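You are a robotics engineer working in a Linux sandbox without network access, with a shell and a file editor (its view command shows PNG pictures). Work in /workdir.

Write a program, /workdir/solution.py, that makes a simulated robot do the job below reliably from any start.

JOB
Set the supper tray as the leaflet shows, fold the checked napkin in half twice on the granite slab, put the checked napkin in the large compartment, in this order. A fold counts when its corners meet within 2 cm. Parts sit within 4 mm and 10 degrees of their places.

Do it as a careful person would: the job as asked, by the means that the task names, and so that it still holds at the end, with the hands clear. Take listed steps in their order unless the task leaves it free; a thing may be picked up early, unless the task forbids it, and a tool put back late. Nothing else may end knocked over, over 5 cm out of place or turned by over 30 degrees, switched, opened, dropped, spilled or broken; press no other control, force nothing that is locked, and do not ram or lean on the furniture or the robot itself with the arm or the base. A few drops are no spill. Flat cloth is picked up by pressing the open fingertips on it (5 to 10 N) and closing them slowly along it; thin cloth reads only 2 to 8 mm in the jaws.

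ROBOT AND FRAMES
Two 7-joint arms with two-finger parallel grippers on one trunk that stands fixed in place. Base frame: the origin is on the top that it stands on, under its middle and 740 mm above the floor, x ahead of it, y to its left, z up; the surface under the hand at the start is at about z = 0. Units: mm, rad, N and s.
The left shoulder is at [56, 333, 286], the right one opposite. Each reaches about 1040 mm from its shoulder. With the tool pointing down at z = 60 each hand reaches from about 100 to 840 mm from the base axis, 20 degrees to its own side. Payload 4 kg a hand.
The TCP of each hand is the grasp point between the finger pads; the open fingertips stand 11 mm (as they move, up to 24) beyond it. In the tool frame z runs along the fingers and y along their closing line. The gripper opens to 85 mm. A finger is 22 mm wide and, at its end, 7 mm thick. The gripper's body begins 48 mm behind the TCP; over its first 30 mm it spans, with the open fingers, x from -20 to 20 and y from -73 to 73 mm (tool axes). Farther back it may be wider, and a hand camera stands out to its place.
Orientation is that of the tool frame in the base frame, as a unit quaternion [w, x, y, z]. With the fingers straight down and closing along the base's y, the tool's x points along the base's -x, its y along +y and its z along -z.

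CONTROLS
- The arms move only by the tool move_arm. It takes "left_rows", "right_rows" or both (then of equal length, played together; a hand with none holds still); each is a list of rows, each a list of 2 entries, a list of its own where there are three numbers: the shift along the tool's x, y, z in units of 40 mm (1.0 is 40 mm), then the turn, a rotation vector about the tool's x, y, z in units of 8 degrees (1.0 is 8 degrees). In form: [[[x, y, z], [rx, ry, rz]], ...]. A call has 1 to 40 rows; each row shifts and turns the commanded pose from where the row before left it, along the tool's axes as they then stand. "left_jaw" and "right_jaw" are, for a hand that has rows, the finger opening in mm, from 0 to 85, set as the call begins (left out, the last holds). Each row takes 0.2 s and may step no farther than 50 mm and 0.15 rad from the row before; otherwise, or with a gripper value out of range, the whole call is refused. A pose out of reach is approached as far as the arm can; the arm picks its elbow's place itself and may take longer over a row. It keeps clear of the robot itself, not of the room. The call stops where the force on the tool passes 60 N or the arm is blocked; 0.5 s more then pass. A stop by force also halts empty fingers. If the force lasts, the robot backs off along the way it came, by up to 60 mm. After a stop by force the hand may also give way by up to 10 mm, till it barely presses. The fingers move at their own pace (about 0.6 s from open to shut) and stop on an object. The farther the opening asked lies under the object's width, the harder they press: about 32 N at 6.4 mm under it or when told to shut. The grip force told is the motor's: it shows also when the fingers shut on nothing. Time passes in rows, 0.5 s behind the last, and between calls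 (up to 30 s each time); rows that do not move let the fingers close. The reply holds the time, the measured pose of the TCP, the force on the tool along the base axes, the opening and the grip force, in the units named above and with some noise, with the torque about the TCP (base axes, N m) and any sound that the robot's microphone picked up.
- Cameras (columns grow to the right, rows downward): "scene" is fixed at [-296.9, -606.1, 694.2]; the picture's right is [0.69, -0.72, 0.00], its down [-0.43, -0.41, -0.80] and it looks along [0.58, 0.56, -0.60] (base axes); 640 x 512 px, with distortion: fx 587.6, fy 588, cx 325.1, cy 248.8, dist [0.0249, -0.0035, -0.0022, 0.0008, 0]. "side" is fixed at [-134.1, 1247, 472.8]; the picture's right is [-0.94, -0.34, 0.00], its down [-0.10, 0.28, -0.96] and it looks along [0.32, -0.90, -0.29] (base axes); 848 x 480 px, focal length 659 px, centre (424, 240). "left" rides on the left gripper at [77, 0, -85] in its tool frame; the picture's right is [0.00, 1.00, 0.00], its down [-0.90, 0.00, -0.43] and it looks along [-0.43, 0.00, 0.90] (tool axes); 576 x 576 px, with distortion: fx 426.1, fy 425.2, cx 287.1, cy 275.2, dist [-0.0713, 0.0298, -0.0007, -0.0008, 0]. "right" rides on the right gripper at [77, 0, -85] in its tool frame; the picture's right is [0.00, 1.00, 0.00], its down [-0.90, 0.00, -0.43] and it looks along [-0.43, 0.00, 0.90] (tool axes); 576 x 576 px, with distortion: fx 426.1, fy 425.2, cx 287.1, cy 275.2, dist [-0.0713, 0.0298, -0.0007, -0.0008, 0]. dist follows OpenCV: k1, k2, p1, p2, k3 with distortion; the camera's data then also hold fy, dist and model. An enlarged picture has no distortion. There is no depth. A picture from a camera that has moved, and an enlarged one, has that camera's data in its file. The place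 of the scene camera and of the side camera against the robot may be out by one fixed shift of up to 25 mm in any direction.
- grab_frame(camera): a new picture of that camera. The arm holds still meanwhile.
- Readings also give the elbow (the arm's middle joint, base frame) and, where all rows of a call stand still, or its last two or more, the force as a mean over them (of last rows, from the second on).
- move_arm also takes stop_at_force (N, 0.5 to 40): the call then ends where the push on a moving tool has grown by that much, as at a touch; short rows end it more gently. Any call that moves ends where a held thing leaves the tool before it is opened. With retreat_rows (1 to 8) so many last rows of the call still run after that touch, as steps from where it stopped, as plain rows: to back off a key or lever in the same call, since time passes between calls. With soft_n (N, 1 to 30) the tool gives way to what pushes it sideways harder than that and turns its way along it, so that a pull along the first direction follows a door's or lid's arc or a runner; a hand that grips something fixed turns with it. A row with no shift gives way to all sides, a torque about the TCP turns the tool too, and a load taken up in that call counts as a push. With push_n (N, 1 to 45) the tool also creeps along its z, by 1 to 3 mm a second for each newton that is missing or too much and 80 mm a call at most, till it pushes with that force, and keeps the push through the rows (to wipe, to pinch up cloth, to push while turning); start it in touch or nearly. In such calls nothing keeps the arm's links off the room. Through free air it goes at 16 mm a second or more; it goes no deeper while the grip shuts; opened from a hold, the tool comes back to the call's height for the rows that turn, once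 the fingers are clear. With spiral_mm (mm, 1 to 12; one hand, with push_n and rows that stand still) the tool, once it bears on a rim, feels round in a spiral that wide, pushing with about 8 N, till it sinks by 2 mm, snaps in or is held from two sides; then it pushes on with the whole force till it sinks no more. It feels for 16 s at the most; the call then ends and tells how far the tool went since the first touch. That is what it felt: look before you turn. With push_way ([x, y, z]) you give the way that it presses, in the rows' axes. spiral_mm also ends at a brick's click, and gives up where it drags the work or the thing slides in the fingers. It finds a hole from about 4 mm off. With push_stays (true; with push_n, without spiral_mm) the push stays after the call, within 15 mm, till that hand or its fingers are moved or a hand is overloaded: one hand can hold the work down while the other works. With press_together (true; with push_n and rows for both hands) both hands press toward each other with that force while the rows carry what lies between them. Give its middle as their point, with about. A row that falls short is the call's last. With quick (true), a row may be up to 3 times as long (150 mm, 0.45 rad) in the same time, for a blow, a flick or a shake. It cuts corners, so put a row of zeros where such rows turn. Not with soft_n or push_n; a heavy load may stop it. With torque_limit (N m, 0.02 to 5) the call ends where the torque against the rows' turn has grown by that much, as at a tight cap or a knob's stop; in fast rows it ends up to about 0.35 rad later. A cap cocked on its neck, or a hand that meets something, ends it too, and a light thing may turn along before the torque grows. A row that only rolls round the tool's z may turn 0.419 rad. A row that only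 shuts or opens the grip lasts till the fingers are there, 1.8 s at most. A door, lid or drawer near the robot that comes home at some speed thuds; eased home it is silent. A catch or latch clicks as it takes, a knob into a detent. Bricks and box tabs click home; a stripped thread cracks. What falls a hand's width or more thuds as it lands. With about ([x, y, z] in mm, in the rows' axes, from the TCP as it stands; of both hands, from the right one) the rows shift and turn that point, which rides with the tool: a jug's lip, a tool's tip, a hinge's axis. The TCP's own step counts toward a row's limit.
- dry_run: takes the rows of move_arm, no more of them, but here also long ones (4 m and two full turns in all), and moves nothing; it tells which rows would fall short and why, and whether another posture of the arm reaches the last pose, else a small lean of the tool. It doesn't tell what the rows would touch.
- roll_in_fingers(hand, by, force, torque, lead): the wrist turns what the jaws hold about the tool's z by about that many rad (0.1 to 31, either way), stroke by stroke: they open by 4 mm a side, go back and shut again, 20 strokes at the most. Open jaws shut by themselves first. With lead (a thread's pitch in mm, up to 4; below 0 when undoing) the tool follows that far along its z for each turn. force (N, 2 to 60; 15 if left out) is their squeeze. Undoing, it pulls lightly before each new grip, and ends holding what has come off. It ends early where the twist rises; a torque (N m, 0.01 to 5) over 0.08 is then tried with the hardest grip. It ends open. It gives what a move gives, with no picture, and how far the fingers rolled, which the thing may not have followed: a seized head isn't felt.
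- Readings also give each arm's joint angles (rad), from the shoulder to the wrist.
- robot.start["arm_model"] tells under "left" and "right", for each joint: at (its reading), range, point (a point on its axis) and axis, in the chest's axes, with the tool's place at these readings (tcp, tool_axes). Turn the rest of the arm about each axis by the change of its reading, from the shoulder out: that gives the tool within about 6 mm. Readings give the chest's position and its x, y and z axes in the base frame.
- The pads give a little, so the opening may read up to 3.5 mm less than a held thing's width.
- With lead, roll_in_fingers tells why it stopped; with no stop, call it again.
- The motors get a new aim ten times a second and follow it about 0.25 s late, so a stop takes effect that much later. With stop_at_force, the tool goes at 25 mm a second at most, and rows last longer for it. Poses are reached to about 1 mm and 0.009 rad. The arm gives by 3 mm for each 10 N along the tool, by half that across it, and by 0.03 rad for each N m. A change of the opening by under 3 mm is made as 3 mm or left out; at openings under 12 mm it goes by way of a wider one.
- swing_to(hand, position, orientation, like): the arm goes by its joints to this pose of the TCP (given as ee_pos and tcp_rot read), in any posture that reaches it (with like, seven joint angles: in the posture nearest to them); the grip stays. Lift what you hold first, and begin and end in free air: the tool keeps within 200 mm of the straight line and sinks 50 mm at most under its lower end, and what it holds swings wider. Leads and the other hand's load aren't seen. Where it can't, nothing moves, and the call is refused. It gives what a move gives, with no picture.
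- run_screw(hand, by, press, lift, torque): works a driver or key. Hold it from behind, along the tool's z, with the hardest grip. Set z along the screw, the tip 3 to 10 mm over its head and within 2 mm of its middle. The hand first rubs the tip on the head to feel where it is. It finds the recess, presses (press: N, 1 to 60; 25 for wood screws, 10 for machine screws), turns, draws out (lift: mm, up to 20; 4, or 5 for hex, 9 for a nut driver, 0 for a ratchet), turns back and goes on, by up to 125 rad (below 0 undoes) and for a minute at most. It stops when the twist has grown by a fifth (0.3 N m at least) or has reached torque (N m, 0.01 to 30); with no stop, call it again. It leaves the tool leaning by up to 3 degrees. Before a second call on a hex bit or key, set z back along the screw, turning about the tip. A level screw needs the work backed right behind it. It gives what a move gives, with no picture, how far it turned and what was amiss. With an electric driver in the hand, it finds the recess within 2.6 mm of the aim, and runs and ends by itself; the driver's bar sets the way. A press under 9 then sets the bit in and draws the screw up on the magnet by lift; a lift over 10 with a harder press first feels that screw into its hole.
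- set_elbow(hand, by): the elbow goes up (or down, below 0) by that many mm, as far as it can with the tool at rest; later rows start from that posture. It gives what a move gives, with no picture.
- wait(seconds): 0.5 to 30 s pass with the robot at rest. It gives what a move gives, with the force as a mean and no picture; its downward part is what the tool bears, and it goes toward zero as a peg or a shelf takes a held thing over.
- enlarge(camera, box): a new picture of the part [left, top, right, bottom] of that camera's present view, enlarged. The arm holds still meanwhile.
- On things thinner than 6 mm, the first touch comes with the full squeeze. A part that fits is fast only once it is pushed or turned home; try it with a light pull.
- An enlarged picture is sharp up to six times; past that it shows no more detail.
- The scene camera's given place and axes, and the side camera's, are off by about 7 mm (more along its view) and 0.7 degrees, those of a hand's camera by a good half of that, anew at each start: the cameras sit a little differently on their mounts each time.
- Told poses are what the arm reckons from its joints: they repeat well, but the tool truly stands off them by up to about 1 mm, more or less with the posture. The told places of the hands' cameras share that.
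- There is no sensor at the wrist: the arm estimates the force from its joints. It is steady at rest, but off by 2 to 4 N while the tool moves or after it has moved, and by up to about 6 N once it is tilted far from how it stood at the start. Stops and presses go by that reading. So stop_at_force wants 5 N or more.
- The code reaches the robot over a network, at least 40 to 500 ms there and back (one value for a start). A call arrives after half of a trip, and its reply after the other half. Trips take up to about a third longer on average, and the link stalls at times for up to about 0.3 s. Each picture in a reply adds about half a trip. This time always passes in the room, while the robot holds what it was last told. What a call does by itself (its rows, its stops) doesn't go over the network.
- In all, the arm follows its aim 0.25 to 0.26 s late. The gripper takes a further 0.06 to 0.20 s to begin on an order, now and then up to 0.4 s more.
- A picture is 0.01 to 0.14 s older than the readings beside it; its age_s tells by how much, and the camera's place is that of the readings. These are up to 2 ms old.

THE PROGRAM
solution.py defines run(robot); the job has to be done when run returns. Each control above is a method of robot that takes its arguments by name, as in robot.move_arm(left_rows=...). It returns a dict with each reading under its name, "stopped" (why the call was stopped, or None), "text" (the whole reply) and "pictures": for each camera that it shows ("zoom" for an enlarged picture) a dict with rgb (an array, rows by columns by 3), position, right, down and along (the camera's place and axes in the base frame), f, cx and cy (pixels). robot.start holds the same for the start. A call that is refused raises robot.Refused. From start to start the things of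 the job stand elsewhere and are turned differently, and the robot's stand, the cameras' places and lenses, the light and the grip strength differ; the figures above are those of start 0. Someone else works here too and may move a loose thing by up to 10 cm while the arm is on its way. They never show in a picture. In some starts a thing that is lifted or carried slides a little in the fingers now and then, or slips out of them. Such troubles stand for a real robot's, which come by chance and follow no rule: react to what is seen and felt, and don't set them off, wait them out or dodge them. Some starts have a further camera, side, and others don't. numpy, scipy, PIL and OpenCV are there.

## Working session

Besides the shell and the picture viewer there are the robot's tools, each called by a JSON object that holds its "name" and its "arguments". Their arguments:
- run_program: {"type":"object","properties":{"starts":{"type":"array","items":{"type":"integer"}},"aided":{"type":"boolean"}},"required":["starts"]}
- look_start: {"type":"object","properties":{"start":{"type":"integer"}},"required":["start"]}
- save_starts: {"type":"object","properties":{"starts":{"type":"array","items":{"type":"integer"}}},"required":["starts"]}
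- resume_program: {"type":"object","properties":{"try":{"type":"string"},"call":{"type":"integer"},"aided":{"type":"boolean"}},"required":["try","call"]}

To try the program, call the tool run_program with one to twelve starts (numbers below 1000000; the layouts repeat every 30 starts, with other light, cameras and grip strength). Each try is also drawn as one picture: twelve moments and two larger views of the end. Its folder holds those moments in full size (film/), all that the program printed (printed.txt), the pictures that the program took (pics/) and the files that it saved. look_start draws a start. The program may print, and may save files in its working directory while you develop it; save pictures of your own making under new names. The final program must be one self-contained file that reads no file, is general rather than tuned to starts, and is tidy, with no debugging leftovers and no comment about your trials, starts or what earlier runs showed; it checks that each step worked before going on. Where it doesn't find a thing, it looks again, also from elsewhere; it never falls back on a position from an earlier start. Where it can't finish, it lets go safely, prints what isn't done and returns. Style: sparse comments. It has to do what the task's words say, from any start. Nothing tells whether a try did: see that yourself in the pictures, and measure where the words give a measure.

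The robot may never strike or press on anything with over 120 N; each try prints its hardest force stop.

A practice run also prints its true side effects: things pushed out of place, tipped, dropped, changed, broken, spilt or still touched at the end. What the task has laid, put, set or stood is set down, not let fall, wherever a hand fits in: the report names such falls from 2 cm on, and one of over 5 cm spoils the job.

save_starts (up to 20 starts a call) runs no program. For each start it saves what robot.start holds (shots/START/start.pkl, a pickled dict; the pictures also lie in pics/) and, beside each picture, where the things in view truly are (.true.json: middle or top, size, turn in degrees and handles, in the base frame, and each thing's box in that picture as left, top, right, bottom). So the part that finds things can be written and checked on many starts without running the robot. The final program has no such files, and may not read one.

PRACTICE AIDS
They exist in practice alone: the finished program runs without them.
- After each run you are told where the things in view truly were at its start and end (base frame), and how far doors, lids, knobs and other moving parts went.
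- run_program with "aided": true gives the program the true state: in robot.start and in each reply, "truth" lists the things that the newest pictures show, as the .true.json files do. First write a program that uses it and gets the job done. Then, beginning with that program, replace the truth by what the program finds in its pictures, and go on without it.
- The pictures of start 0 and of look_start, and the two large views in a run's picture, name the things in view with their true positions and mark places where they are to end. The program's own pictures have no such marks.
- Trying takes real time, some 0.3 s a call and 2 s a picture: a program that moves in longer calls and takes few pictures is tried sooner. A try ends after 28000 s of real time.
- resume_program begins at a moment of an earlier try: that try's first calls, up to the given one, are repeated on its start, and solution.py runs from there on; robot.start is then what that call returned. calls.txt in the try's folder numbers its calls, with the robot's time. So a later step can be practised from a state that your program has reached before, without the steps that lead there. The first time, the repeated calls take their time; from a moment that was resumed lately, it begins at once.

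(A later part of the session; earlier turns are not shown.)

```bash
cd /workdir; ls dev tmp | head -150; wc -l dev/*.py
```

```text
dev:
a_motion.py
b_view.py
c_cloth.py
d_parts.py
e_setting.py
f_table.py
h_run.py
kin_test.py
x1.py
x10.py
x11.py
x12.py
x13.py
x14.py
x15.py
x16.py
x17.py
x18.py
x19.py
x2.py
x20.py
x21.py
x22.py
x3.py
x4.py
x5.py
x6.py
x7.py
x8.py
x9.py
xl.py
xlib.py
xm.py
xn.py
xp.py
y0.py
y1.py
y2.py
y3.py
y4.py
yq.py

tmp:
an19.py
b_new.py
build.sh
build2.sh
build3.sh
cal.py
cal1.jsonl
cal2.jsonl
cal2.py
cal3.jsonl
cal4.jsonl
cal5.jsonl
cal6.jsonl
cal7.jsonl
cal_an.py
crop.py
fast.py
jit.py
log.txt
m1.png
m2.png
m3.png
mc.py
mc2.py
mk.sh
mk2.sh
mk_start3960
mk_start3961
mk_start3962
mk_start3963
mk_start3967
mk_start3973
mk_start3983
mk_start4323
mk_start4413
mk_start4443
mk_start4473
mk_start4503
mk_start4533
mk_start4563
mk_start4593
mk_start4623
mk_start4683
mk_start4713
mk_start4743
mk_start4773
mk_start4803
mk_start4833
mk_start4863
mk_start4893
mk_start4923
mk_start4953
mk_start4983
mk_start5013
mk_start5040
mk_start5070
mk_start5100
mk_start5130
mk_start5160
mk_start5191
mk_start5223
mk_start5253
mk_start5283
mk_start5311
mk_start5343
mk_start5371
mk_start5400
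mk_start5401
mk_start5403
mk_start5404
mk_start5406
mk_start5407
mk_start5410
mk_start5411
mk_start5413
mk_start5414
mk_start5421
mk_start5423
mk_start6483
mk_start6511
mk_start7203
mk_start7563
mk_start7713
mk_start7743
mk_start7893
mock.py
mont.py
mounts.pkl
o1.py
o1_150.pkl
o1_74.pkl
o2.py
o2_150.pkl
o2_70.pkl
opt.py
r1.txt
r2.txt
reach.py
reach2.py
res.sh
rest.npy
restW.npy
runm.py
s0.png
s1.png
s1.py
   429 dev/a_motion.py
   233 dev/b_view.py
    66 dev/c_cloth.py
   235 dev/d_parts.py
   108 dev/e_setting.py
   242 dev/f_table.py
    15 dev/h_run.py
    39 dev/kin_test.py
    38 dev/x1.py
    69 dev/x10.py
    54 dev/x11.py
    57 dev/x12.py
    54 dev/x13.py
    44 dev/x14.py
    60 dev/x15.py
    66 dev/x16.py
    70 dev/x17.py
    66 dev/x18.py
    64 dev/x19.py
    23 dev/x2.py
     5 dev/x20.py
    51 dev/x21.py
     5 dev/x22.py
    15 dev/x3.py
    15 dev/x4.py
    20 dev/x5.py
    26 dev/x6.py
    31 dev/x7.py
    37 dev/x8.py
    30 dev/x9.py
   192 dev/xl.py
    91 dev/xlib.py
    49 dev/xm.py
   130 dev/xn.py
    49 dev/xp.py
    82 dev/y0.py
    15 dev/y1.py
    21 dev/y2.py
     7 dev/y3.py
     4 dev/y4.py
    77 dev/yq.py
  2984 total
```

```bash
cd /workdir; cat dev/a_motion.py
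```

```text
from contextlib import suppress
from copy import copy
from functools import lru_cache, partial
from itertools import product

import cv2
import numpy as np
from scipy import ndimage
from scipy.spatial.transform import Rotation

UP = np.array([0.0, 0.0, 1.0])
TOOL_DOWN = np.diag([-1.0, 1.0, -1.0])
STILL = [[0.0, 0.0, 0.0], [0.0, 0.0, 0.0]]
TIP = 24.0  # closed fingertips beyond the TCP
CAMERA = np.array([77.0, 0.0, -85.0])
MOUNT_GIVE = (2.5, 2.5, 7.0, 0.3, 0.3, 0.3)
CAMERA_AXES = Rotation.from_matrix(np.array([[0, 1, 0], [-0.903, 0, -0.43], [-0.43, 0, 0.903]]).T).as_matrix()

# The tray in its own frame: x runs toward the rings, y toward the largest of them.
TRAY = (165.0, 140.0, 18.0)
TRAY_FLOOR, TRAY_WALL, RING_TOP = 6.0, 6.0, 16.2
RINGS = {"cup": (105.0, 88.0, 36.4), "dish": (105.0, 5.0, 27.0),
         "salt": (86.0, -58.0, 22.5), "pepper": (128.0, -105.0, 22.5)}
WALLS = [(162, 0, 3, 140), (-162, 0, 3, 140), (0, 137, 165, 3), (0, -137, 165, 3),
         (48.5, 0, 2.5, 140), (-58, -76.5, 106, 2.5)]  # middles and half sizes
SPOON_PLACE = (-61.0, -107.0)
COMPARTMENT = (-56.0, 31.0)
SLAB_TOP = 8.0
CLUTTER_TOP = 36.0
LEAFLET = 210  # half its width


class Trouble(Exception):
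    """A step that did not work out."""


def unit(v):
    v = np.asarray(v, float)
    return v / max(np.linalg.norm(v), 1e-9)


def norm(v):
    return float(np.linalg.norm(v))


def at(xy, z):
    return np.array([xy[0], xy[1], z], float)


def heading(v):
    return float(np.degrees(np.arctan2(v[1], v[0])))


def way(degrees):
    return np.array([np.cos(np.radians(degrees)), np.sin(np.radians(degrees)), 0.0])


def wrap(degrees):
    return (degrees + 180.0) % 360.0 - 180.0


def turn(axis, degrees):
    return Rotation.from_rotvec(unit(axis) * np.radians(degrees)).as_matrix()


def tool(yaw, pitch=0.0):
    """Fingers down with the camera facing `yaw`; pitch swings the fingertips that way."""
    return turn(UP, yaw) @ turn([0, -1, 0], pitch) @ TOOL_DOWN


def upright(r):
    """The same turn about the vertical, without its lean."""
    return turn(np.cross(r[:, 2], UP), np.degrees(np.arccos(min(r[2, 2], 1.0)))) @ r


def compose(a, b):
    return a[0] + a[1] @ b[0], a[1] @ b[1]


def inverse(pose):
    return -pose[1].T @ pose[0], pose[1].T


def raised(pose, by):
    return pose[0] + by * UP, pose[1]


def reach_of_tips(gap):
    return float(np.interp(gap, [0, 20, 40, 60, 85], [23.7, 23.9, 21.9, 18.5, 10.6]))


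def disc(radius):
    return cv2.getStructuringElement(cv2.MORPH_ELLIPSE, (2 * radius + 1,) * 2)


def hand_boxes(gap):
    """Fingers, linkage, palm, camera and wrist as boxes in the tool frame."""
    tip, half = reach_of_tips(gap), gap / 2
    finger = [((-11, 11), (half, half + 7.5), (tip - 17, tip)),
              ((-12, 12), (half, half + 19), (tip - 42, tip - 17)),
              ((-19, 19), (half * 0.6, 46 + half * 0.64), (-80, tip - 42))]
    mirrored = [(x, (-y[1], -y[0]), z) for x, y, z in finger]
    return finger + mirrored + [((-32, 32), (-42, 42), (-150, -58)), ((45, 112), (-28, 28), (-135, -68)),
                                ((-46, 46), (-46, 46), (-350, -150)), ((40, 90), (-46, 46), (-190, -140))]


@lru_cache(maxsize=None)
def hand_points(gap):
    points = []
    for box in hand_boxes(gap):
        step = 8 if box[2][1] > -20 else 14 if box[2][1] > -50 else 28
        lines = [np.linspace(a, b, int(np.ceil((b - a) / step)) + 1) for a, b in box]
        points += [p for p in product(*lines) if any(v in ends for v, ends in zip(p, box))]
    return np.array(points)


def subdivide(pose, poses, step, twist=0.13):
    """The poses with enough others between them to keep each step short."""
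    p0, r0 = pose
    out = []
    for p1, r1 in poses:
        rot = Rotation.from_matrix(r0.T @ r1).as_rotvec()
        n = int(max(1, np.ceil(norm(p1 - p0) / step), np.ceil(norm(rot) / twist)))
        between = Rotation.from_rotvec(np.arange(1, n + 1)[:, None] / n * rot).as_matrix()
        out += [(p0 + (p1 - p0) * (i + 1) / n, r0 @ between[i]) for i in range(n)]
        p0, r0 = p1, r1
    return out


class Room:
    """What the hands have to keep clear of."""

    def __init__(self):
        self.posts = {"trunk": [((0, 0), 52, 115), ((48, 11), 26, 115), ((48, -11), 26, 115), ((-50, 0), 70, 900)]}
        self.leaflets = []
        self.tray = self.clutter = None

    def on_tray(self, xy, z=0.0):
        return at(self.tray, z) + turn(UP, self.tray[2]) @ at(xy, 0)

    def level(self, point):
        return TRAY_FLOOR * np.all(np.abs((point - at(self.tray, 0)) @ turn(UP, self.tray[2]))[:2] < TRAY[:2])

    def over_tray(self, points):
        """The distance to the tray's walls."""
        local = (points - at(self.tray, 0)) @ turn(UP, self.tray[2])
        aside = np.min([np.maximum(np.abs(local[..., 0] - x) - a, np.abs(local[..., 1] - y) - b)
                        for x, y, a, b in WALLS], axis=0)
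        return np.maximum(aside, local[..., 2] - TRAY[2])

    def distance(self, points, spare=()):
        x, y, z = points[..., 0], points[..., 1], points[..., 2]
        found = [np.maximum(np.hypot(x - place[0], y - place[1]) - radius, z - top)
                 for name, posts in self.posts.items() if name not in spare for place, radius, top in posts]
        for foot, yaw in self.leaflets:
            back, aside = (points - foot) @ way(yaw), np.abs((points - foot) @ way(yaw + 90))
            found += [np.maximum.reduce([0.44 * z - 0.9 * back, aside - LEAFLET - 6, z - 268]) - 6, 185 - back]
        if self.tray is not None and "tray" not in spare:
            local = np.abs((points - at(self.tray, 0)) @ turn(UP, self.tray[2]))
            found.append(np.maximum.reduce([local[..., 0] - TRAY[0], local[..., 1] - TRAY[1], z - TRAY[2]]))
        if self.clutter is not None and "clutter" not in spare:
            corner, step, away = self.clutter
            cells = np.clip(np.rint((points[..., :2] - corner) / step).astype(int), 0, np.array(away.shape) - 1)
            found.append(np.maximum(away[cells[..., 0], cells[..., 1]], z - CLUTTER_TOP))
        found.append(z + 999 if "table" in spare else z - 11)
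        return np.minimum.reduce(found)

    def clearance(self, poses, gap, spare=(), load=None):
        shape = hand_points(int(np.ceil(gap / 5) * 5))
        shape = shape if load is None else np.vstack([shape, load])
        return min(float(self.distance(shape @ r.T + p, spare).min()) for p, r in poses)


class Chain:
    """Kinematics of one arm, for many postures at once."""

    def __init__(self, start, side):
        model = start["arm_model"][side]
        origin, chest = np.array(start["chest position"]), np.array(start["chest axes"])
        self.rest = np.array(model["at"])
        self.limits = np.array(model["range"])
        self.points = np.array(model["point"]) @ chest + origin
        self.axes = np.array([unit(a) for a in model["axis"]]) @ chest
        self.tcp = np.array(model["tcp"]) @ chest + origin
        self.frame = Rotation.from_matrix((np.array(model["tool_axes"]) @ chest).T).as_matrix()
        self.skews = [np.cross(np.eye(3), a) for a in self.axes]
        self.base, self.shoulder = self.points[:2]

    def forward(self, q):
        r, t = np.tile(np.eye(3), (len(q), 1, 1)), np.zeros((len(q), 3))
        points, axes = np.zeros((2, len(q), 7, 3))
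        for i, k in enumerate(self.skews):
            points[:, i], axes[:, i] = r @ self.points[i] + t, r @ self.axes[i]
            d = (q[:, i] - self.rest[i])[:, None, None]
            r = r @ (np.eye(3) + np.sin(d) * k + (1 - np.cos(d)) * (k @ k))
            t = points[:, i] - r @ self.points[i]
        return r @ self.tcp + t, r @ self.frame, points, axes

    def approach(self, q, pose, rounds):
        """Least joint motion toward a pose, as the arm's own controller goes."""
        for i in range(rounds + 1):
            p, r, points, axes = self.forward(q)
            error = np.hstack([(pose[0] - p) / 300,
                               Rotation.from_matrix(pose[1] @ r.transpose(0, 2, 1)).as_rotvec()])
            if i == rounds:
                return q, np.linalg.norm(error, axis=1) * 300, points
            jac = np.concatenate([np.cross(axes, p[:, None] - points) / 300, axes], axis=2)
            gram = jac.transpose(0, 2, 1) @ jac + 1e-4 * np.eye(6)
            dq = (jac @ np.linalg.solve(gram, error[..., None]))[..., 0]
            q = q + dq / np.maximum(1, np.abs(dq).max(axis=1, keepdims=True) / 0.4)

    def strain(self, q, miss, points):
        """0 for an easy posture; 1 and more is not to be used."""
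        room = np.minimum(q - self.limits[:, 0], self.limits[:, 1] - q)
        room[:, 3] = np.minimum(room[:, 3], (q[:, 3] - 0.25) / 2)
        tight = np.array([0.35, 0.25, 0.35, 0.03, 0.35, 0.08, 0.35])
        easy = np.array([0.9, 0.8, 0.9, 0.14, 0.9, 0.3, 0.8])
        joints = np.clip((easy - room) / (easy - tight), 0, None).max(axis=1)
        elbow = np.clip((520 - points[:, 3, 2]) / 260, 0, None)
        return np.maximum.reduce([joints, elbow, np.clip(miss / 2 - 0.5, 0, None)])

    def stretch(self, pose):
        """A quick guess at the strain, from the wrist's distance to the shoulder."""
        span = norm(pose[0] - 310 * pose[1][:, 2] - self.shoulder)
        return max((330 - span) / 85, (span - 620) / 95, 0)

    def postures(self, pose):
        wrist = pose[0] - 310 * pose[1][:, 2] - self.base
        lean = heading(np.cross(self.axes[1], UP))
        q1 = self.rest[0] + np.radians(wrap(heading(wrist) - lean)) * np.sign(self.axes[0, 2])
        seeds = np.array([[q1 + 0.5 * s * k, 0.6, s, 1.6, 0.0, q6, q7] for s, k in
                          ((0, 0), (0.7, 1), (0.7, -1), (-0.7, 1), (-0.7, -1))
                          for q6 in (0.9, -0.4) for q7 in (-1.5, 1.5)])
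        q, miss, points = self.approach(seeds, pose, 22)
        q = np.radians(wrap(np.degrees(q)))
        return q[(self.strain(q, miss, points) < 1) & (q[:, 1] > -0.6)]

    def follow(self, q, poses, spare=0):
        """The worst strain on the way through the poses but the first few, from each posture in q."""
        worst = np.zeros(len(q))
        for i, pose in enumerate(poses):
            before = q
            q, miss, points = self.approach(q, pose, 2)
            if i < min(spare, len(poses) - 1):
                continue
            jump = np.clip(np.abs(q - before).max(axis=1) / 0.35 - 1, 0, None)
            worst = np.maximum.reduce([worst, self.strain(q, miss, points), jump])
            if worst.min() >= 1:
                break
        return worst

    def plan(self, poses, near):
        """The posture from which the poses are followed best, and its strain."""
        q = self.postures(poses[0])
        if not len(q):
            return None, np.inf
        strain = self.follow(q, subdivide(poses[0], poses, 40))
        rank = strain + 0.02 * np.linalg.norm(q - near, axis=1) + 0.08 * np.abs(q[:, 2]) + 9 * (strain >= 1)
        best = int(np.argmin(rank))
        return q[best], float(strain[best])


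class Hand:
    """One arm with its gripper and camera."""

    def __init__(self, robot, readings, room, side):
        self.robot, self.readings, self.room, self.side = robot, readings, room, side
        self.chain = Chain(robot.start, side)
        self.mount, self.wood, self.calibrated = np.zeros(6), None, False
        room.posts[side] = [(self.chain.base, 55, 360)]

    def read(self, name):
        return np.array(self.readings[f"{self.side}_{name}"], float)

    @property
    def pose(self):
        w, x, y, z = self.read("tcp_rot")
        return self.read("ee_pos"), Rotation.from_quat([x, y, z, w]).as_matrix()

    @property
    def joints(self):
        return self.read("joint angles")

    @property
    def gap(self):
        return float(self.read("finger_gap"))

    def call(self, control, **arguments):
        reply = getattr(self.robot, control)(**arguments)
        self.readings.update(reply)
        return reply

    def rows(self, rows, jaw=None, **options):
        if jaw is not None:
            options[f"{self.side}_jaw"] = float(np.clip(jaw, 0, 85))
        return self.call("move_arm", **{f"{self.side}_rows": rows}, **options)

    def stay(self, count=1, **options):
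        return self.rows([STILL] * count, **options)

    def move(self, poses, step=40.0, settle=0, **options):
        """Through the poses in straight lines; returns why it was stopped, or None."""
        p0, r0 = self.pose
        rows = []
        for p, r in subdivide((p0, r0), poses, step):
            spin = np.degrees(Rotation.from_matrix(r0.T @ r).as_rotvec())
            rows.append([(r0.T @ (p - p0) / 40).tolist(), (spin / 8).tolist()])
            p0, r0 = p, r
        rows += [STILL] * settle
        for i in range(0, len(rows), 40):
            reply = self.rows(rows[i:i + 40], **options)
            if reply["stopped"]:
                return reply["stopped"]
            if "out of reach" in reply["text"] and norm(self.pose[0] - p0) > 4:
                return "out of reach"
        return None

    def swing(self, pose, q):
        x, y, z, w = Rotation.from_matrix(pose[1]).as_quat()
        try:
            return not self.call("swing_to", hand=self.side, position=pose[0].tolist(),
                                 orientation=[w, x, y, z], like=q.tolist())["stopped"]
        except self.robot.Refused:
            return False

    def polar(self, pose):
        """A pose as seen from the arm's base: bearing, radius, height, yaw and lean."""
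        p, r = pose
        bearing = heading(p - self.chain.base)
        r = turn(UP, -bearing) @ r
        lean = unit(np.cross(r[:, 2], UP)) * np.degrees(np.arccos(np.clip(-r[2, 2], -1, 1)))
        yaw = heading((turn(lean, -norm(lean)) @ r)[:, 0])
        return np.array([bearing, norm((p - self.chain.base)[:2]), p[2], yaw, lean[0], lean[1]])

    def cartesian(self, polar):
        bearing, radius, z, yaw, *lean = polar
        return (at(self.chain.base + radius * way(bearing), z),
                turn(UP, bearing) @ turn([*lean, 0], norm(lean)) @ tool(yaw + 180))

    def arc(self, a, b):
        count = int(np.abs((b - a) / [8, 80, 80, 20, 12, 12]).max()) + 1
        return [self.cartesian(a + (b - a) * i / count) for i in range(count + 1)]

    def travel(self, poses, jaw=None):
        """Takes the empty hand to the first pose, in a posture that can follow the others."""
        gap = max(self.gap, jaw or 0)
        here, there = self.polar(self.pose), self.polar(poses[0])
        limit = np.clip(self.chain.plan(poses, self.joints)[1] + 0.15, 0.6, 0.97)
        margin = min(15, self.room.clearance([self.pose, poses[0]], gap) - 2)

        def over(polar, z, radii=None):
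            radius, lean = (polar[1], polar[4:]) if radii is None else (np.clip(polar[1], *radii), (0, 0))
            return np.array([polar[0], radius, max(z, polar[2]), polar[3], *lean])

        def free(path):
            return self.room.clearance(subdivide(path[0], path, 30), gap) > margin

        def climbs(polar):
            paths = [self.arc(over(polar, min(polar[2] + 70, 190)), over(polar, 350, radii))
                     for radii in ((340, 480), (250, 480), (0, 600))]
            paths.append([self.cartesian(over(polar, 200))])
            return [path for path in paths if free([self.cartesian(polar)] + path)]

        outs, backs = climbs(here), [path[::-1] + poses[:1] for path in climbs(there)]
        paths = [self.arc(over(here, z), over(there, z)) + poses[:1] for z in (100, 150, 230, 330)]
        paths += [out + self.arc(self.polar(out[-1]), self.polar(back[0])) + back for out, back in zip(outs[:1], backs)]
        for path in paths:
            steps = subdivide(self.pose, path + poses[1:], 40)
            if free([self.pose] + path) and self.chain.follow(self.joints[None], steps, 3)[0] < limit:
                break
        else:
            plans = [(*self.chain.plan(back + poses[1:], self.joints), back) for back in backs]
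            plans = [plan for plan in plans if plan[0] is not None]
            if not outs or not plans:
                raise Trouble("no free way for the arm")
            q, _, path = min(plans, key=lambda plan: max(plan[1], 0.99))
            self.move(outs[0])
            for yaw in (0, 90, -90, None):
                if self.swing(path[0], q):
                    break
                if yaw is None:
                    raise Trouble("the arm can't swing there")
                between = self.cartesian([np.clip((here[0] + there[0]) / 2, -45, 45), 420, 400, yaw, 0, 0])
                self.swing(between, self.chain.plan([between], (q + self.joints) / 2)[0])
        stop = self.move(path, step=45, jaw=jaw)
        if stop:
            raise Trouble(f"the arm was stopped on its way: {stop}")

    def park(self):
        rest = self.cartesian([105 if self.side == "left" else -105, 400, 350, 0, 0, 0])
        if norm(self.pose[0] - rest[0]) > 30:
            self.travel([rest])

    def back_off(self, jaw, by):
        """Opens the fingers where they are and takes them straight up."""
        self.stay(jaw=jaw)
        self.move([raised(self.pose, by)], step=20)

    def easiest(self, options, gap, spare=(), margin=4.0):
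        """Of (cost, poses, ...) options the best one that is free and in reach, or None."""
        best, least = None, np.inf
        for option in sorted(options, key=lambda o: o[0]):
            if option[0] >= least:
                break
            if self.room.clearance(option[1], gap, spare) > margin:
                strain = self.chain.plan(option[1], self.joints)[1]
                if strain < 0.95 and option[0] + max(strain - 0.3, 0) < least:
                    best, least = option, option[0] + max(strain - 0.3, 0)
        return best

    def picture(self):
        return View(self.call("grab_frame", camera=self.side)["pictures"][self.side], self)

    def look_at(self, target, distance, yaws=range(0, 360, 30), leans=(0, 12, 25, 40), raise_by=12.0):
        """A picture with the target above the fingers, from as nearly overhead as can be."""
        aside = np.cross(UP, unit(at(target - self.chain.base, 0)))
        options = []
        for yaw, lean, sign in product(yaws, leans, (-1, 1)):
            if lean or sign > 0:
                tilt = turn(aside, sign * lean)
                r = tilt @ tool(yaw, raise_by - 25.5)
                p = target + distance * tilt[:, 2] - r @ CAMERA
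                spin = abs(self.polar((p, r))[3] - self.polar(self.pose)[3])
                options.append((lean / 60 + spin / 900, [(p, r)]))
        best = self.easiest(options, 85, margin=22)
        if best is None:
            raise Trouble("no place to look from")
        self.travel(best[1], jaw=85)
        return self.picture()
```

```bash
cd /workdir; cat dev/xn.py dev/xp.py
```

```text
import os, time, pickle
from itertools import combinations
np.set_printoptions(precision=1, suppress=True, linewidth=200)
LOG = open('log.txt', 'a')
def log(*a): print(*a, file=LOG, flush=True)
def start_no(): return int(os.getcwd().split('start')[-1].split('_')[0])
_call = Hand.call
TRUTH = {}
def _logged(self, control, **k):
    t = time.time()
    r = _call(self, control, **k); h = self.side
    for x in r.get('truth', []): TRUTH[x['name']] = x
    if h+'_ee_pos' in r:
        known = ('_ee_pos','_tcp_rot','_ft_force','_torque','_finger_gap','_grasp_force','_joint angles','_elbow','chest','time','joints allow','mean force','stops so far')
        extra = [l[:200] for l in r['text'].split('\n') if not any(x in l.split(':')[0] for x in known)]
        log('%.1f' % r['time'], control, h, {a: (len(v) if 'rows' in a and not isinstance(v, int) else v) for a, v in k.items() if a not in ('hand','position','orientation','like')}, '->', r[h+'_ee_pos'], 'F', r[h+'_ft_force'], 'T', r[h+'_torque'], 'gap', r[h+'_finger_gap'], r[h+'_grasp_force'], 'q', np.round(r[h+'_joint angles'], 2).tolist(), extra or '', 'real %.1f' % (time.time()-t))
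    return r
Hand.call = _logged
def zoom_at(H, cam, P, size):
    c = H.robot.start['pictures'][cam]
    d = np.array(P, float) - c['position']; z = d @ c['along']
    u, v = c['cx'] + c['f']*(d @ c['right'])/z, c['cy'] + c['f']*(d @ c['down'])/z
    h, w = c['rgb'].shape[:2]; a = min(w/2, size/2*c['f']/z); b = a*h/w
    u = np.clip(u, a, w-a); v = np.clip(v, b, h-b)
    return H.call('enlarge', camera=cam, box=[int(x) for x in (u-a, v-b, u+a, v+b)])['pictures']['zoom']
def own(): return np.array(TRUTH['checked napkin']['own_corners'])
def setup(robot, sides=('right',)):
    for x in robot.start['truth']: TRUTH[x['name']] = x
    slab = np.array(TRUTH['granite slab']['top']); tray = slab + [-14, 370, 0]
    room = Room(); room.tray = np.array([tray[0], tray[1], -1.0]); room.leaflets = [(at(np.array(TRUTH['leaflet']['centre']) - [96, -2, 0], 0), -1.0, 212) if 'leaflet' in TRUTH else (at(tray + [193, 46, 0], 0), -1.0, 232), (at(tray + [193, 820, 0], 0), -1.0, 235)]
    for n, r, h in (('soup cup', 42, 68), ('soup cup cover', 42, 34), ('salt pot', 17, 54), ('pepper pot', 17, 54), ('relish dish', 26, 32)):
        if n in TRUTH: room.posts[n] = [(TRUTH[n]['centre'][:2], r, h)]
    rd = dict(robot.start); hands = {s: Hand(robot, rd, room, s) for s in ('left', 'right')}
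    L = hands['left']; L.travel([L.cartesian([118, 420, 350, 0, 0, 0])])
    H = hands['right']; b = heading(H.chain.base - tray)
    views = [H.look_at(at(tray, 12), 440, [b + o + d for d in (0, -20, 20, -40, 40)], raise_by=6) for o in (-80, 0, 80)]
    room.tray, H.mount, q = fit_tray(views, room.tray, H.mount, True)
    log('calibrated', room.tray, H.mount.round(2).tolist(), q)
    pickle.dump(H.mount, open('mount.pkl', 'wb'))
    return hands, slab
def look_cloth(H, near, dist, tag, z=9.5):
    V = H.look_at(at(near, z), dist, [89, 179, 269, 359]); O = see_napkin(V, at(near, z))
    log('PIC', tag, 'size', O.size, 'whole', O.whole)
    return O
class Fr:
    def __init__(s, K1, u, v, order): s.K1, s.u, s.v, s.order = at(K1, 0), u, v, list(order)
    def P(s, a, b): return s.K1 + a*s.u + b*s.v
    def n(s, f): return np.sin(np.radians(f))*s.u + np.cos(np.radians(f))*s.v
    def hd(s, f): return heading(s.n(f))
    def note(s, tag):
        t = TRUTH['checked napkin']; c = own()[s.order]
        L = np.array([[round((k - s.K1) @ s.u), round((k - s.K1) @ s.v), k[2]] for k in c]).astype(int)
        log('LOC', tag, L.tolist(), 'top', int(t['top_z']), t['lies_open'], (L[0]-L[2])[:2].tolist(), (L[1]-L[3])[:2].tolist(), 'sp', int(max(norm(a-b) for a, b in combinations(c, 2)))); return c
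def track5(pts, flip, z0):
    out = []
    for p, h, hd, t, *r in pts:
        R = turn(np.cross(UP, way(hd)), t) @ turn(way(hd), r[0] if r else 0) @ tool(hd + flip)
        out.append((at(p, z0 + h) - TIP*R[:, 2], R))
    return out
def rollpath(F, g, end, D, phi1, h, k, last, tilt, t0=0, tend=30, roll=0, rise=45, hend=12, hd0=0):
    D0 = norm(at(end - g, 0)); f0 = np.degrees(np.arctan2((end-g) @ F.u, (end-g) @ F.v))
    pts = [(g, 0, F.hd(hd0), t0, roll), (g + 0.3*rise*F.n(0), 0.6*rise, F.hd(hd0*0.7 + k*phi1*0.3), t0 + (tilt-t0)*0.6, roll*0.6), (g + 0.9*rise*F.n(phi1/2), rise, F.hd(hd0*0.3 + k*phi1*0.7), tilt, roll*0.3), (g + D*F.n(phi1), 30 + (h-20), F.hd(k*phi1), tilt)]
    for s in np.linspace(0, 1, 7)[1:]:
        f = phi1 + (f0-phi1)*s
        pts.append((g + (D + (D0-D)*s)*F.n(f), h if s < 0.9 else hend, F.hd(k*phi1*(1-s) + last*s), min(tilt, tend + 45*(1-s))))
    return pts
def pinch(H, pose, jaw, force=7, lift=0.0):
    p, R = pose; p = p + (TIP - reach_of_tips(jaw))*R[:, 2] + lift*UP
    H.move([(p + 2*UP, R)], step=20, jaw=jaw)
    H.stay(3, push_n=force)
    H.stay(2, push_n=force, jaw=0)
    log('pinched', H.gap)
def release(H, v, kind, z0, opening=22):
    H.stay(1, jaw=opening)
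    p, R = H.pose
    if kind == 0:
        H.move([(p + 8*UP - 12*R[:, 2], R), (p - 25*R[:, 2] + 70*UP, R)], step=25)
    else:
        low = (hand_points(int(opening))[:40*3] @ R.T + p)[:, 2].min()
        low = (hand_points(int(opening)) @ R.T + p)[:, 2].min()
        p = p + (z0 + 1.5 - low)*UP
        H.move([(p, R), (p + kind*v, R), (p + (kind + 10)*v + 70*UP, R)], step=12)
import json
def rec(kind, **k):
    with open('rec.jsonl', 'a') as f: print(json.dumps(dict(kind=kind, **k), default=lambda x: np.round(np.asarray(x, float), 1).tolist()), file=f)
def loc(F): return np.array([[(k - F.K1) @ F.u, (k - F.K1) @ F.v, k[2]] for k in own()[F.order]])
def roll2(F, g, end, D, P):
    phi, h, k, last, tilt, rise, hd0 = (P[x] for x in 'phi h k last tilt rise hd0'.split()); t0 = P.get('t0', 0)
    D0 = norm(at(end - g, 0)); f0 = np.degrees(np.arctan2((end-g) @ F.u, (end-g) @ F.v)); y1 = k*phi - hd0
    pts = [(g, 0, F.hd(hd0), t0), (g + 0.3*rise*F.n(hd0), 0.6*rise, F.hd(hd0*0.7 + y1*0.3), t0 + (tilt-t0)*0.6), (g + 0.9*rise*F.n((phi + hd0)/2), rise, F.hd(hd0*0.3 + y1*0.7), tilt), (g + D*F.n(phi), 10 + h, F.hd(y1), tilt, P['roll']*0.5)]
    for s in np.linspace(0, 1, 7)[1:]:
        f = phi + (f0-phi)*s; b = np.sin(np.pi*s)
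        pts.append((g + (D + (D0-D)*s + P['bulge']*b)*F.n(f), h if s < 0.9 else 12, F.hd(k*phi*(1-s) + last*s - hd0 + P['ymid']*b), min(tilt, P.get('tend', 30) + 45*(1-s)), P['roll']*(b if s > 0.5 else 0.5 + b/2)))
    return pts
def pinch2(H, F, inner, hd, flip, jaw, dh, force, still, ztop):
    """inner: where the inner finger's face stands."""
    n = way(hd); tl = lambda g: -np.degrees(np.arcsin(min(dh/max(g, 14), 0.14)))
    p, R = track5([(inner - jaw/2*n, -dh/2, hd, tl(jaw))], flip, ztop)[0]
    p = p + (TIP - reach_of_tips(jaw))*R[:, 2]
    H.move([(p + 2*UP, R)], step=20, jaw=jaw, settle=1)
    H.stay(3, push_n=force)
    gs = [jaw] + [g for g in np.arange(jaw - 8, 13, -8)] + [0]
    for g0, g1 in zip(gs, gs[1:]):
        R = H.pose[1]
        shift = R.T @ (n*(g0 - g1)/2*still*(1 if g1 else 0.5)) - [0, 0, reach_of_tips(g1) - reach_of_tips(g0)]
        spin = R.T @ np.cross(UP, n)*(tl(g1) - tl(g0))
        H.rows([[(shift/40).tolist(), (spin/8).tolist()], STILL], jaw=g1, push_n=force)
    log('pinched', H.gap)
def feasible(H, W, gap=0):
    if os.environ.get("DBG"): log("feas", H.room.clearance(W, gap, ("table",)), H.chain.follow(H.joints[None], subdivide(H.pose, W, 40)), H.joints.round(2).tolist())
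    return H.room.clearance(W, gap, ('table',)) > 5 and H.chain.follow(H.joints[None], subdivide(H.pose, W, 40))[0] < 0.97
def errs(F, tag, **k):
    L = loc(F); log('LOC', tag, L[:, :2].round().astype(int).tolist(), 'top', int(TRUTH['checked napkin']['top_z']), (L[0]-L[2])[:2].round().astype(int).tolist(), (L[1]-L[3])[:2].round().astype(int).tolist(),
        'sp', int(max(norm((a-b)[:2]) for a, b in combinations(L, 2))), k or ''); rec(tag, K=L, **k); return L
def rub(H, p, d, force, z=10.5, jaw=0):
    d = at(d, 0); hd = heading(d)
    path = lambda f: [(at(p, z + 45 + TIP), tool(hd + f)), (at(p, z + 3 + TIP), tool(hd + f)), (at(p + d, z + TIP), tool(hd + f)), (at(p + d, z + 45 + TIP), tool(hd + f))]
    b = H.easiest([(abs(H.polar(path(f)[0])[3] - H.polar(H.pose)[3])/900, path(f)) for f in (0, 90, 180, -90)], jaw, spare=('table',))
    if b is None: log('LOC unreachable rub'); return
    W = b[1]; H.travel(W, jaw=jaw); H.move(W[1:2], step=25); H.stay(3, push_n=force); q, R = H.pose
    H.move([(q + d, R)], step=6, push_n=force, settle=1); q, R = H.pose
    H.move([(q + 45*UP, R)], step=25)
def straddle(H, pose, jaw, force):
    p, R = pose; p = p + (TIP - reach_of_tips(jaw))*R[:, 2]
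    H.move([(p + 2*UP, R)], step=20, jaw=jaw, settle=1); H.stay(3, push_n=force)
    gs = [jaw] + [g for g in np.arange(jaw - 12, 13, -12)] + [0]
    for g0, g1 in zip(gs, gs[1:]):
        H.rows([[[0, 0, -(reach_of_tips(g1) - reach_of_tips(g0))/40], [0, 0, 0]], STILL], jaw=g1, push_n=force)
    log('pinched', H.gap)
NAMES = dict(cup='soup cup', cover='soup cup cover', dish='relish dish', salt='salt pot', pepper='pepper pot', spoon='beech soup spoon')
COUNT = [0]; LAST = {}; HELD = [None]; TAG = ['']
_logged2 = Hand.call
def tpose(n):
    t = TRUTH[NAMES[n]]; return at(t['centre'], t['foot_top_z'][0]), turn(UP, t['yaw'] + 90)
def _watch(self, control, **k):
    try: r = _logged2(self, control, **k)
    except self.robot.Refused as e: log('LOC refused', control, e); raise
    COUNT[0] += 1
    if r.get('stopped') and 'stop_at_force' not in k: log('LOC stopped', r['stopped'])
    if 'spiral_mm' in k: log('LOC spiral', [l for l in r['text'].split('\n') if 'spiral' in l or 'touch' in l or 'felt' in l])
    for n, t in TRUTH.items():
        if 'centre' not in t or n in ('empanada', 'checked napkin'): continue
        s = np.array([*t['centre'], t.get('yaw', 0), t.get('tilt', 0)], float)
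        if HELD[0] and n == NAMES[HELD[0]]: pass
        elif n in LAST and (norm((s - LAST[n])[:3]) > 2.5 or s[4] - LAST[n][4] > 3): log('LOC moved', n, LAST[n], s, 'call', COUNT[0], control, self.pose[0])
        LAST[n] = s
    return r
Hand.call = _watch
_picture = Hand.picture
def _tagged(self):
    v = _picture(self)
    with open('views.pkl', 'ab') as f: pickle.dump(dict(tag=TAG[0], call=COUNT[0], side=self.side, pose=self.pose, gap=self.gap, mount=self.mount, wood=self.wood, truth=dict(TRUTH), tray=self.room.tray), f)
    return v
Hand.picture = _tagged
def trace(owner, name, show=None, tag=True):
    f = getattr(owner, name) if owner else globals()[name]
    def g(*a, **k):
        old = TAG[0]; part = next((x for x in a if isinstance(x, Part)), None) or next((x.part for x in a if isinstance(x, Move)), None)
        if tag: TAG[0] = name + (' ' + part.name if part else '')
        if name == 'put': HELD[0] = part.name
        try: r = f(*a, **k)
        except Trouble as e: log('LOC trouble in', name, e); raise
        finally:
            TAG[0] = old
            if name == 'put': HELD[0] = None
        if show:
            text = show(r, part, *a)
            if text is not None: log('LOC', name, part.name if part else '', text, '#%d' % COUNT[0])
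        return r
    setattr(owner, name, g) if owner else globals().__setitem__(name, g)
def err(part): return (part.pose[0] - tpose(part.name)[0]) if NAMES[part.name] in TRUTH else None
trace(Table, 'overview'); trace(Table, 'use', lambda r, p, T, h: (h.side, T.room.tray, h.mount) if r else None)
trace(Table, 'survey', lambda r, p, T, o: ([l[0] for l in T.room.leaflets], [(q.name, q.pose[0][:2]) for q in T.parts]))
trace(Table, 'look_for'); trace(Table, 'take', lambda r, p, T, m: None if r else (r, m.hand.gap, err(p))); trace(Table, 'put', lambda r, p, T, m: None if r else r)
trace(Table, 'sits', lambda r, p, T, h, _: (bool(r), 'off', (p.pose[0] - T.place_of(p))[:2], 'true', NAMES[p.name] in TRUTH and (tpose(p.name)[0] - T.place_of(p, np.array([*TRUTH['supper tray']['centre'][:2], TRUTH['supper tray']['yaw'] + 90])), TRUTH[NAMES[p.name]]['tilt'], TRUTH[NAMES[p.name]]['yaw'])))
trace(Table, 'see_tray', lambda r, p, T, v, span: r - T.room.tray if norm(r - T.room.tray) > 3 or norm(r - T.room.tray) == 0 else None, False)
trace(Hand, 'travel', None, False)
trace(None, 'plan_move', lambda r, p, *a: None if r else 'none')
```

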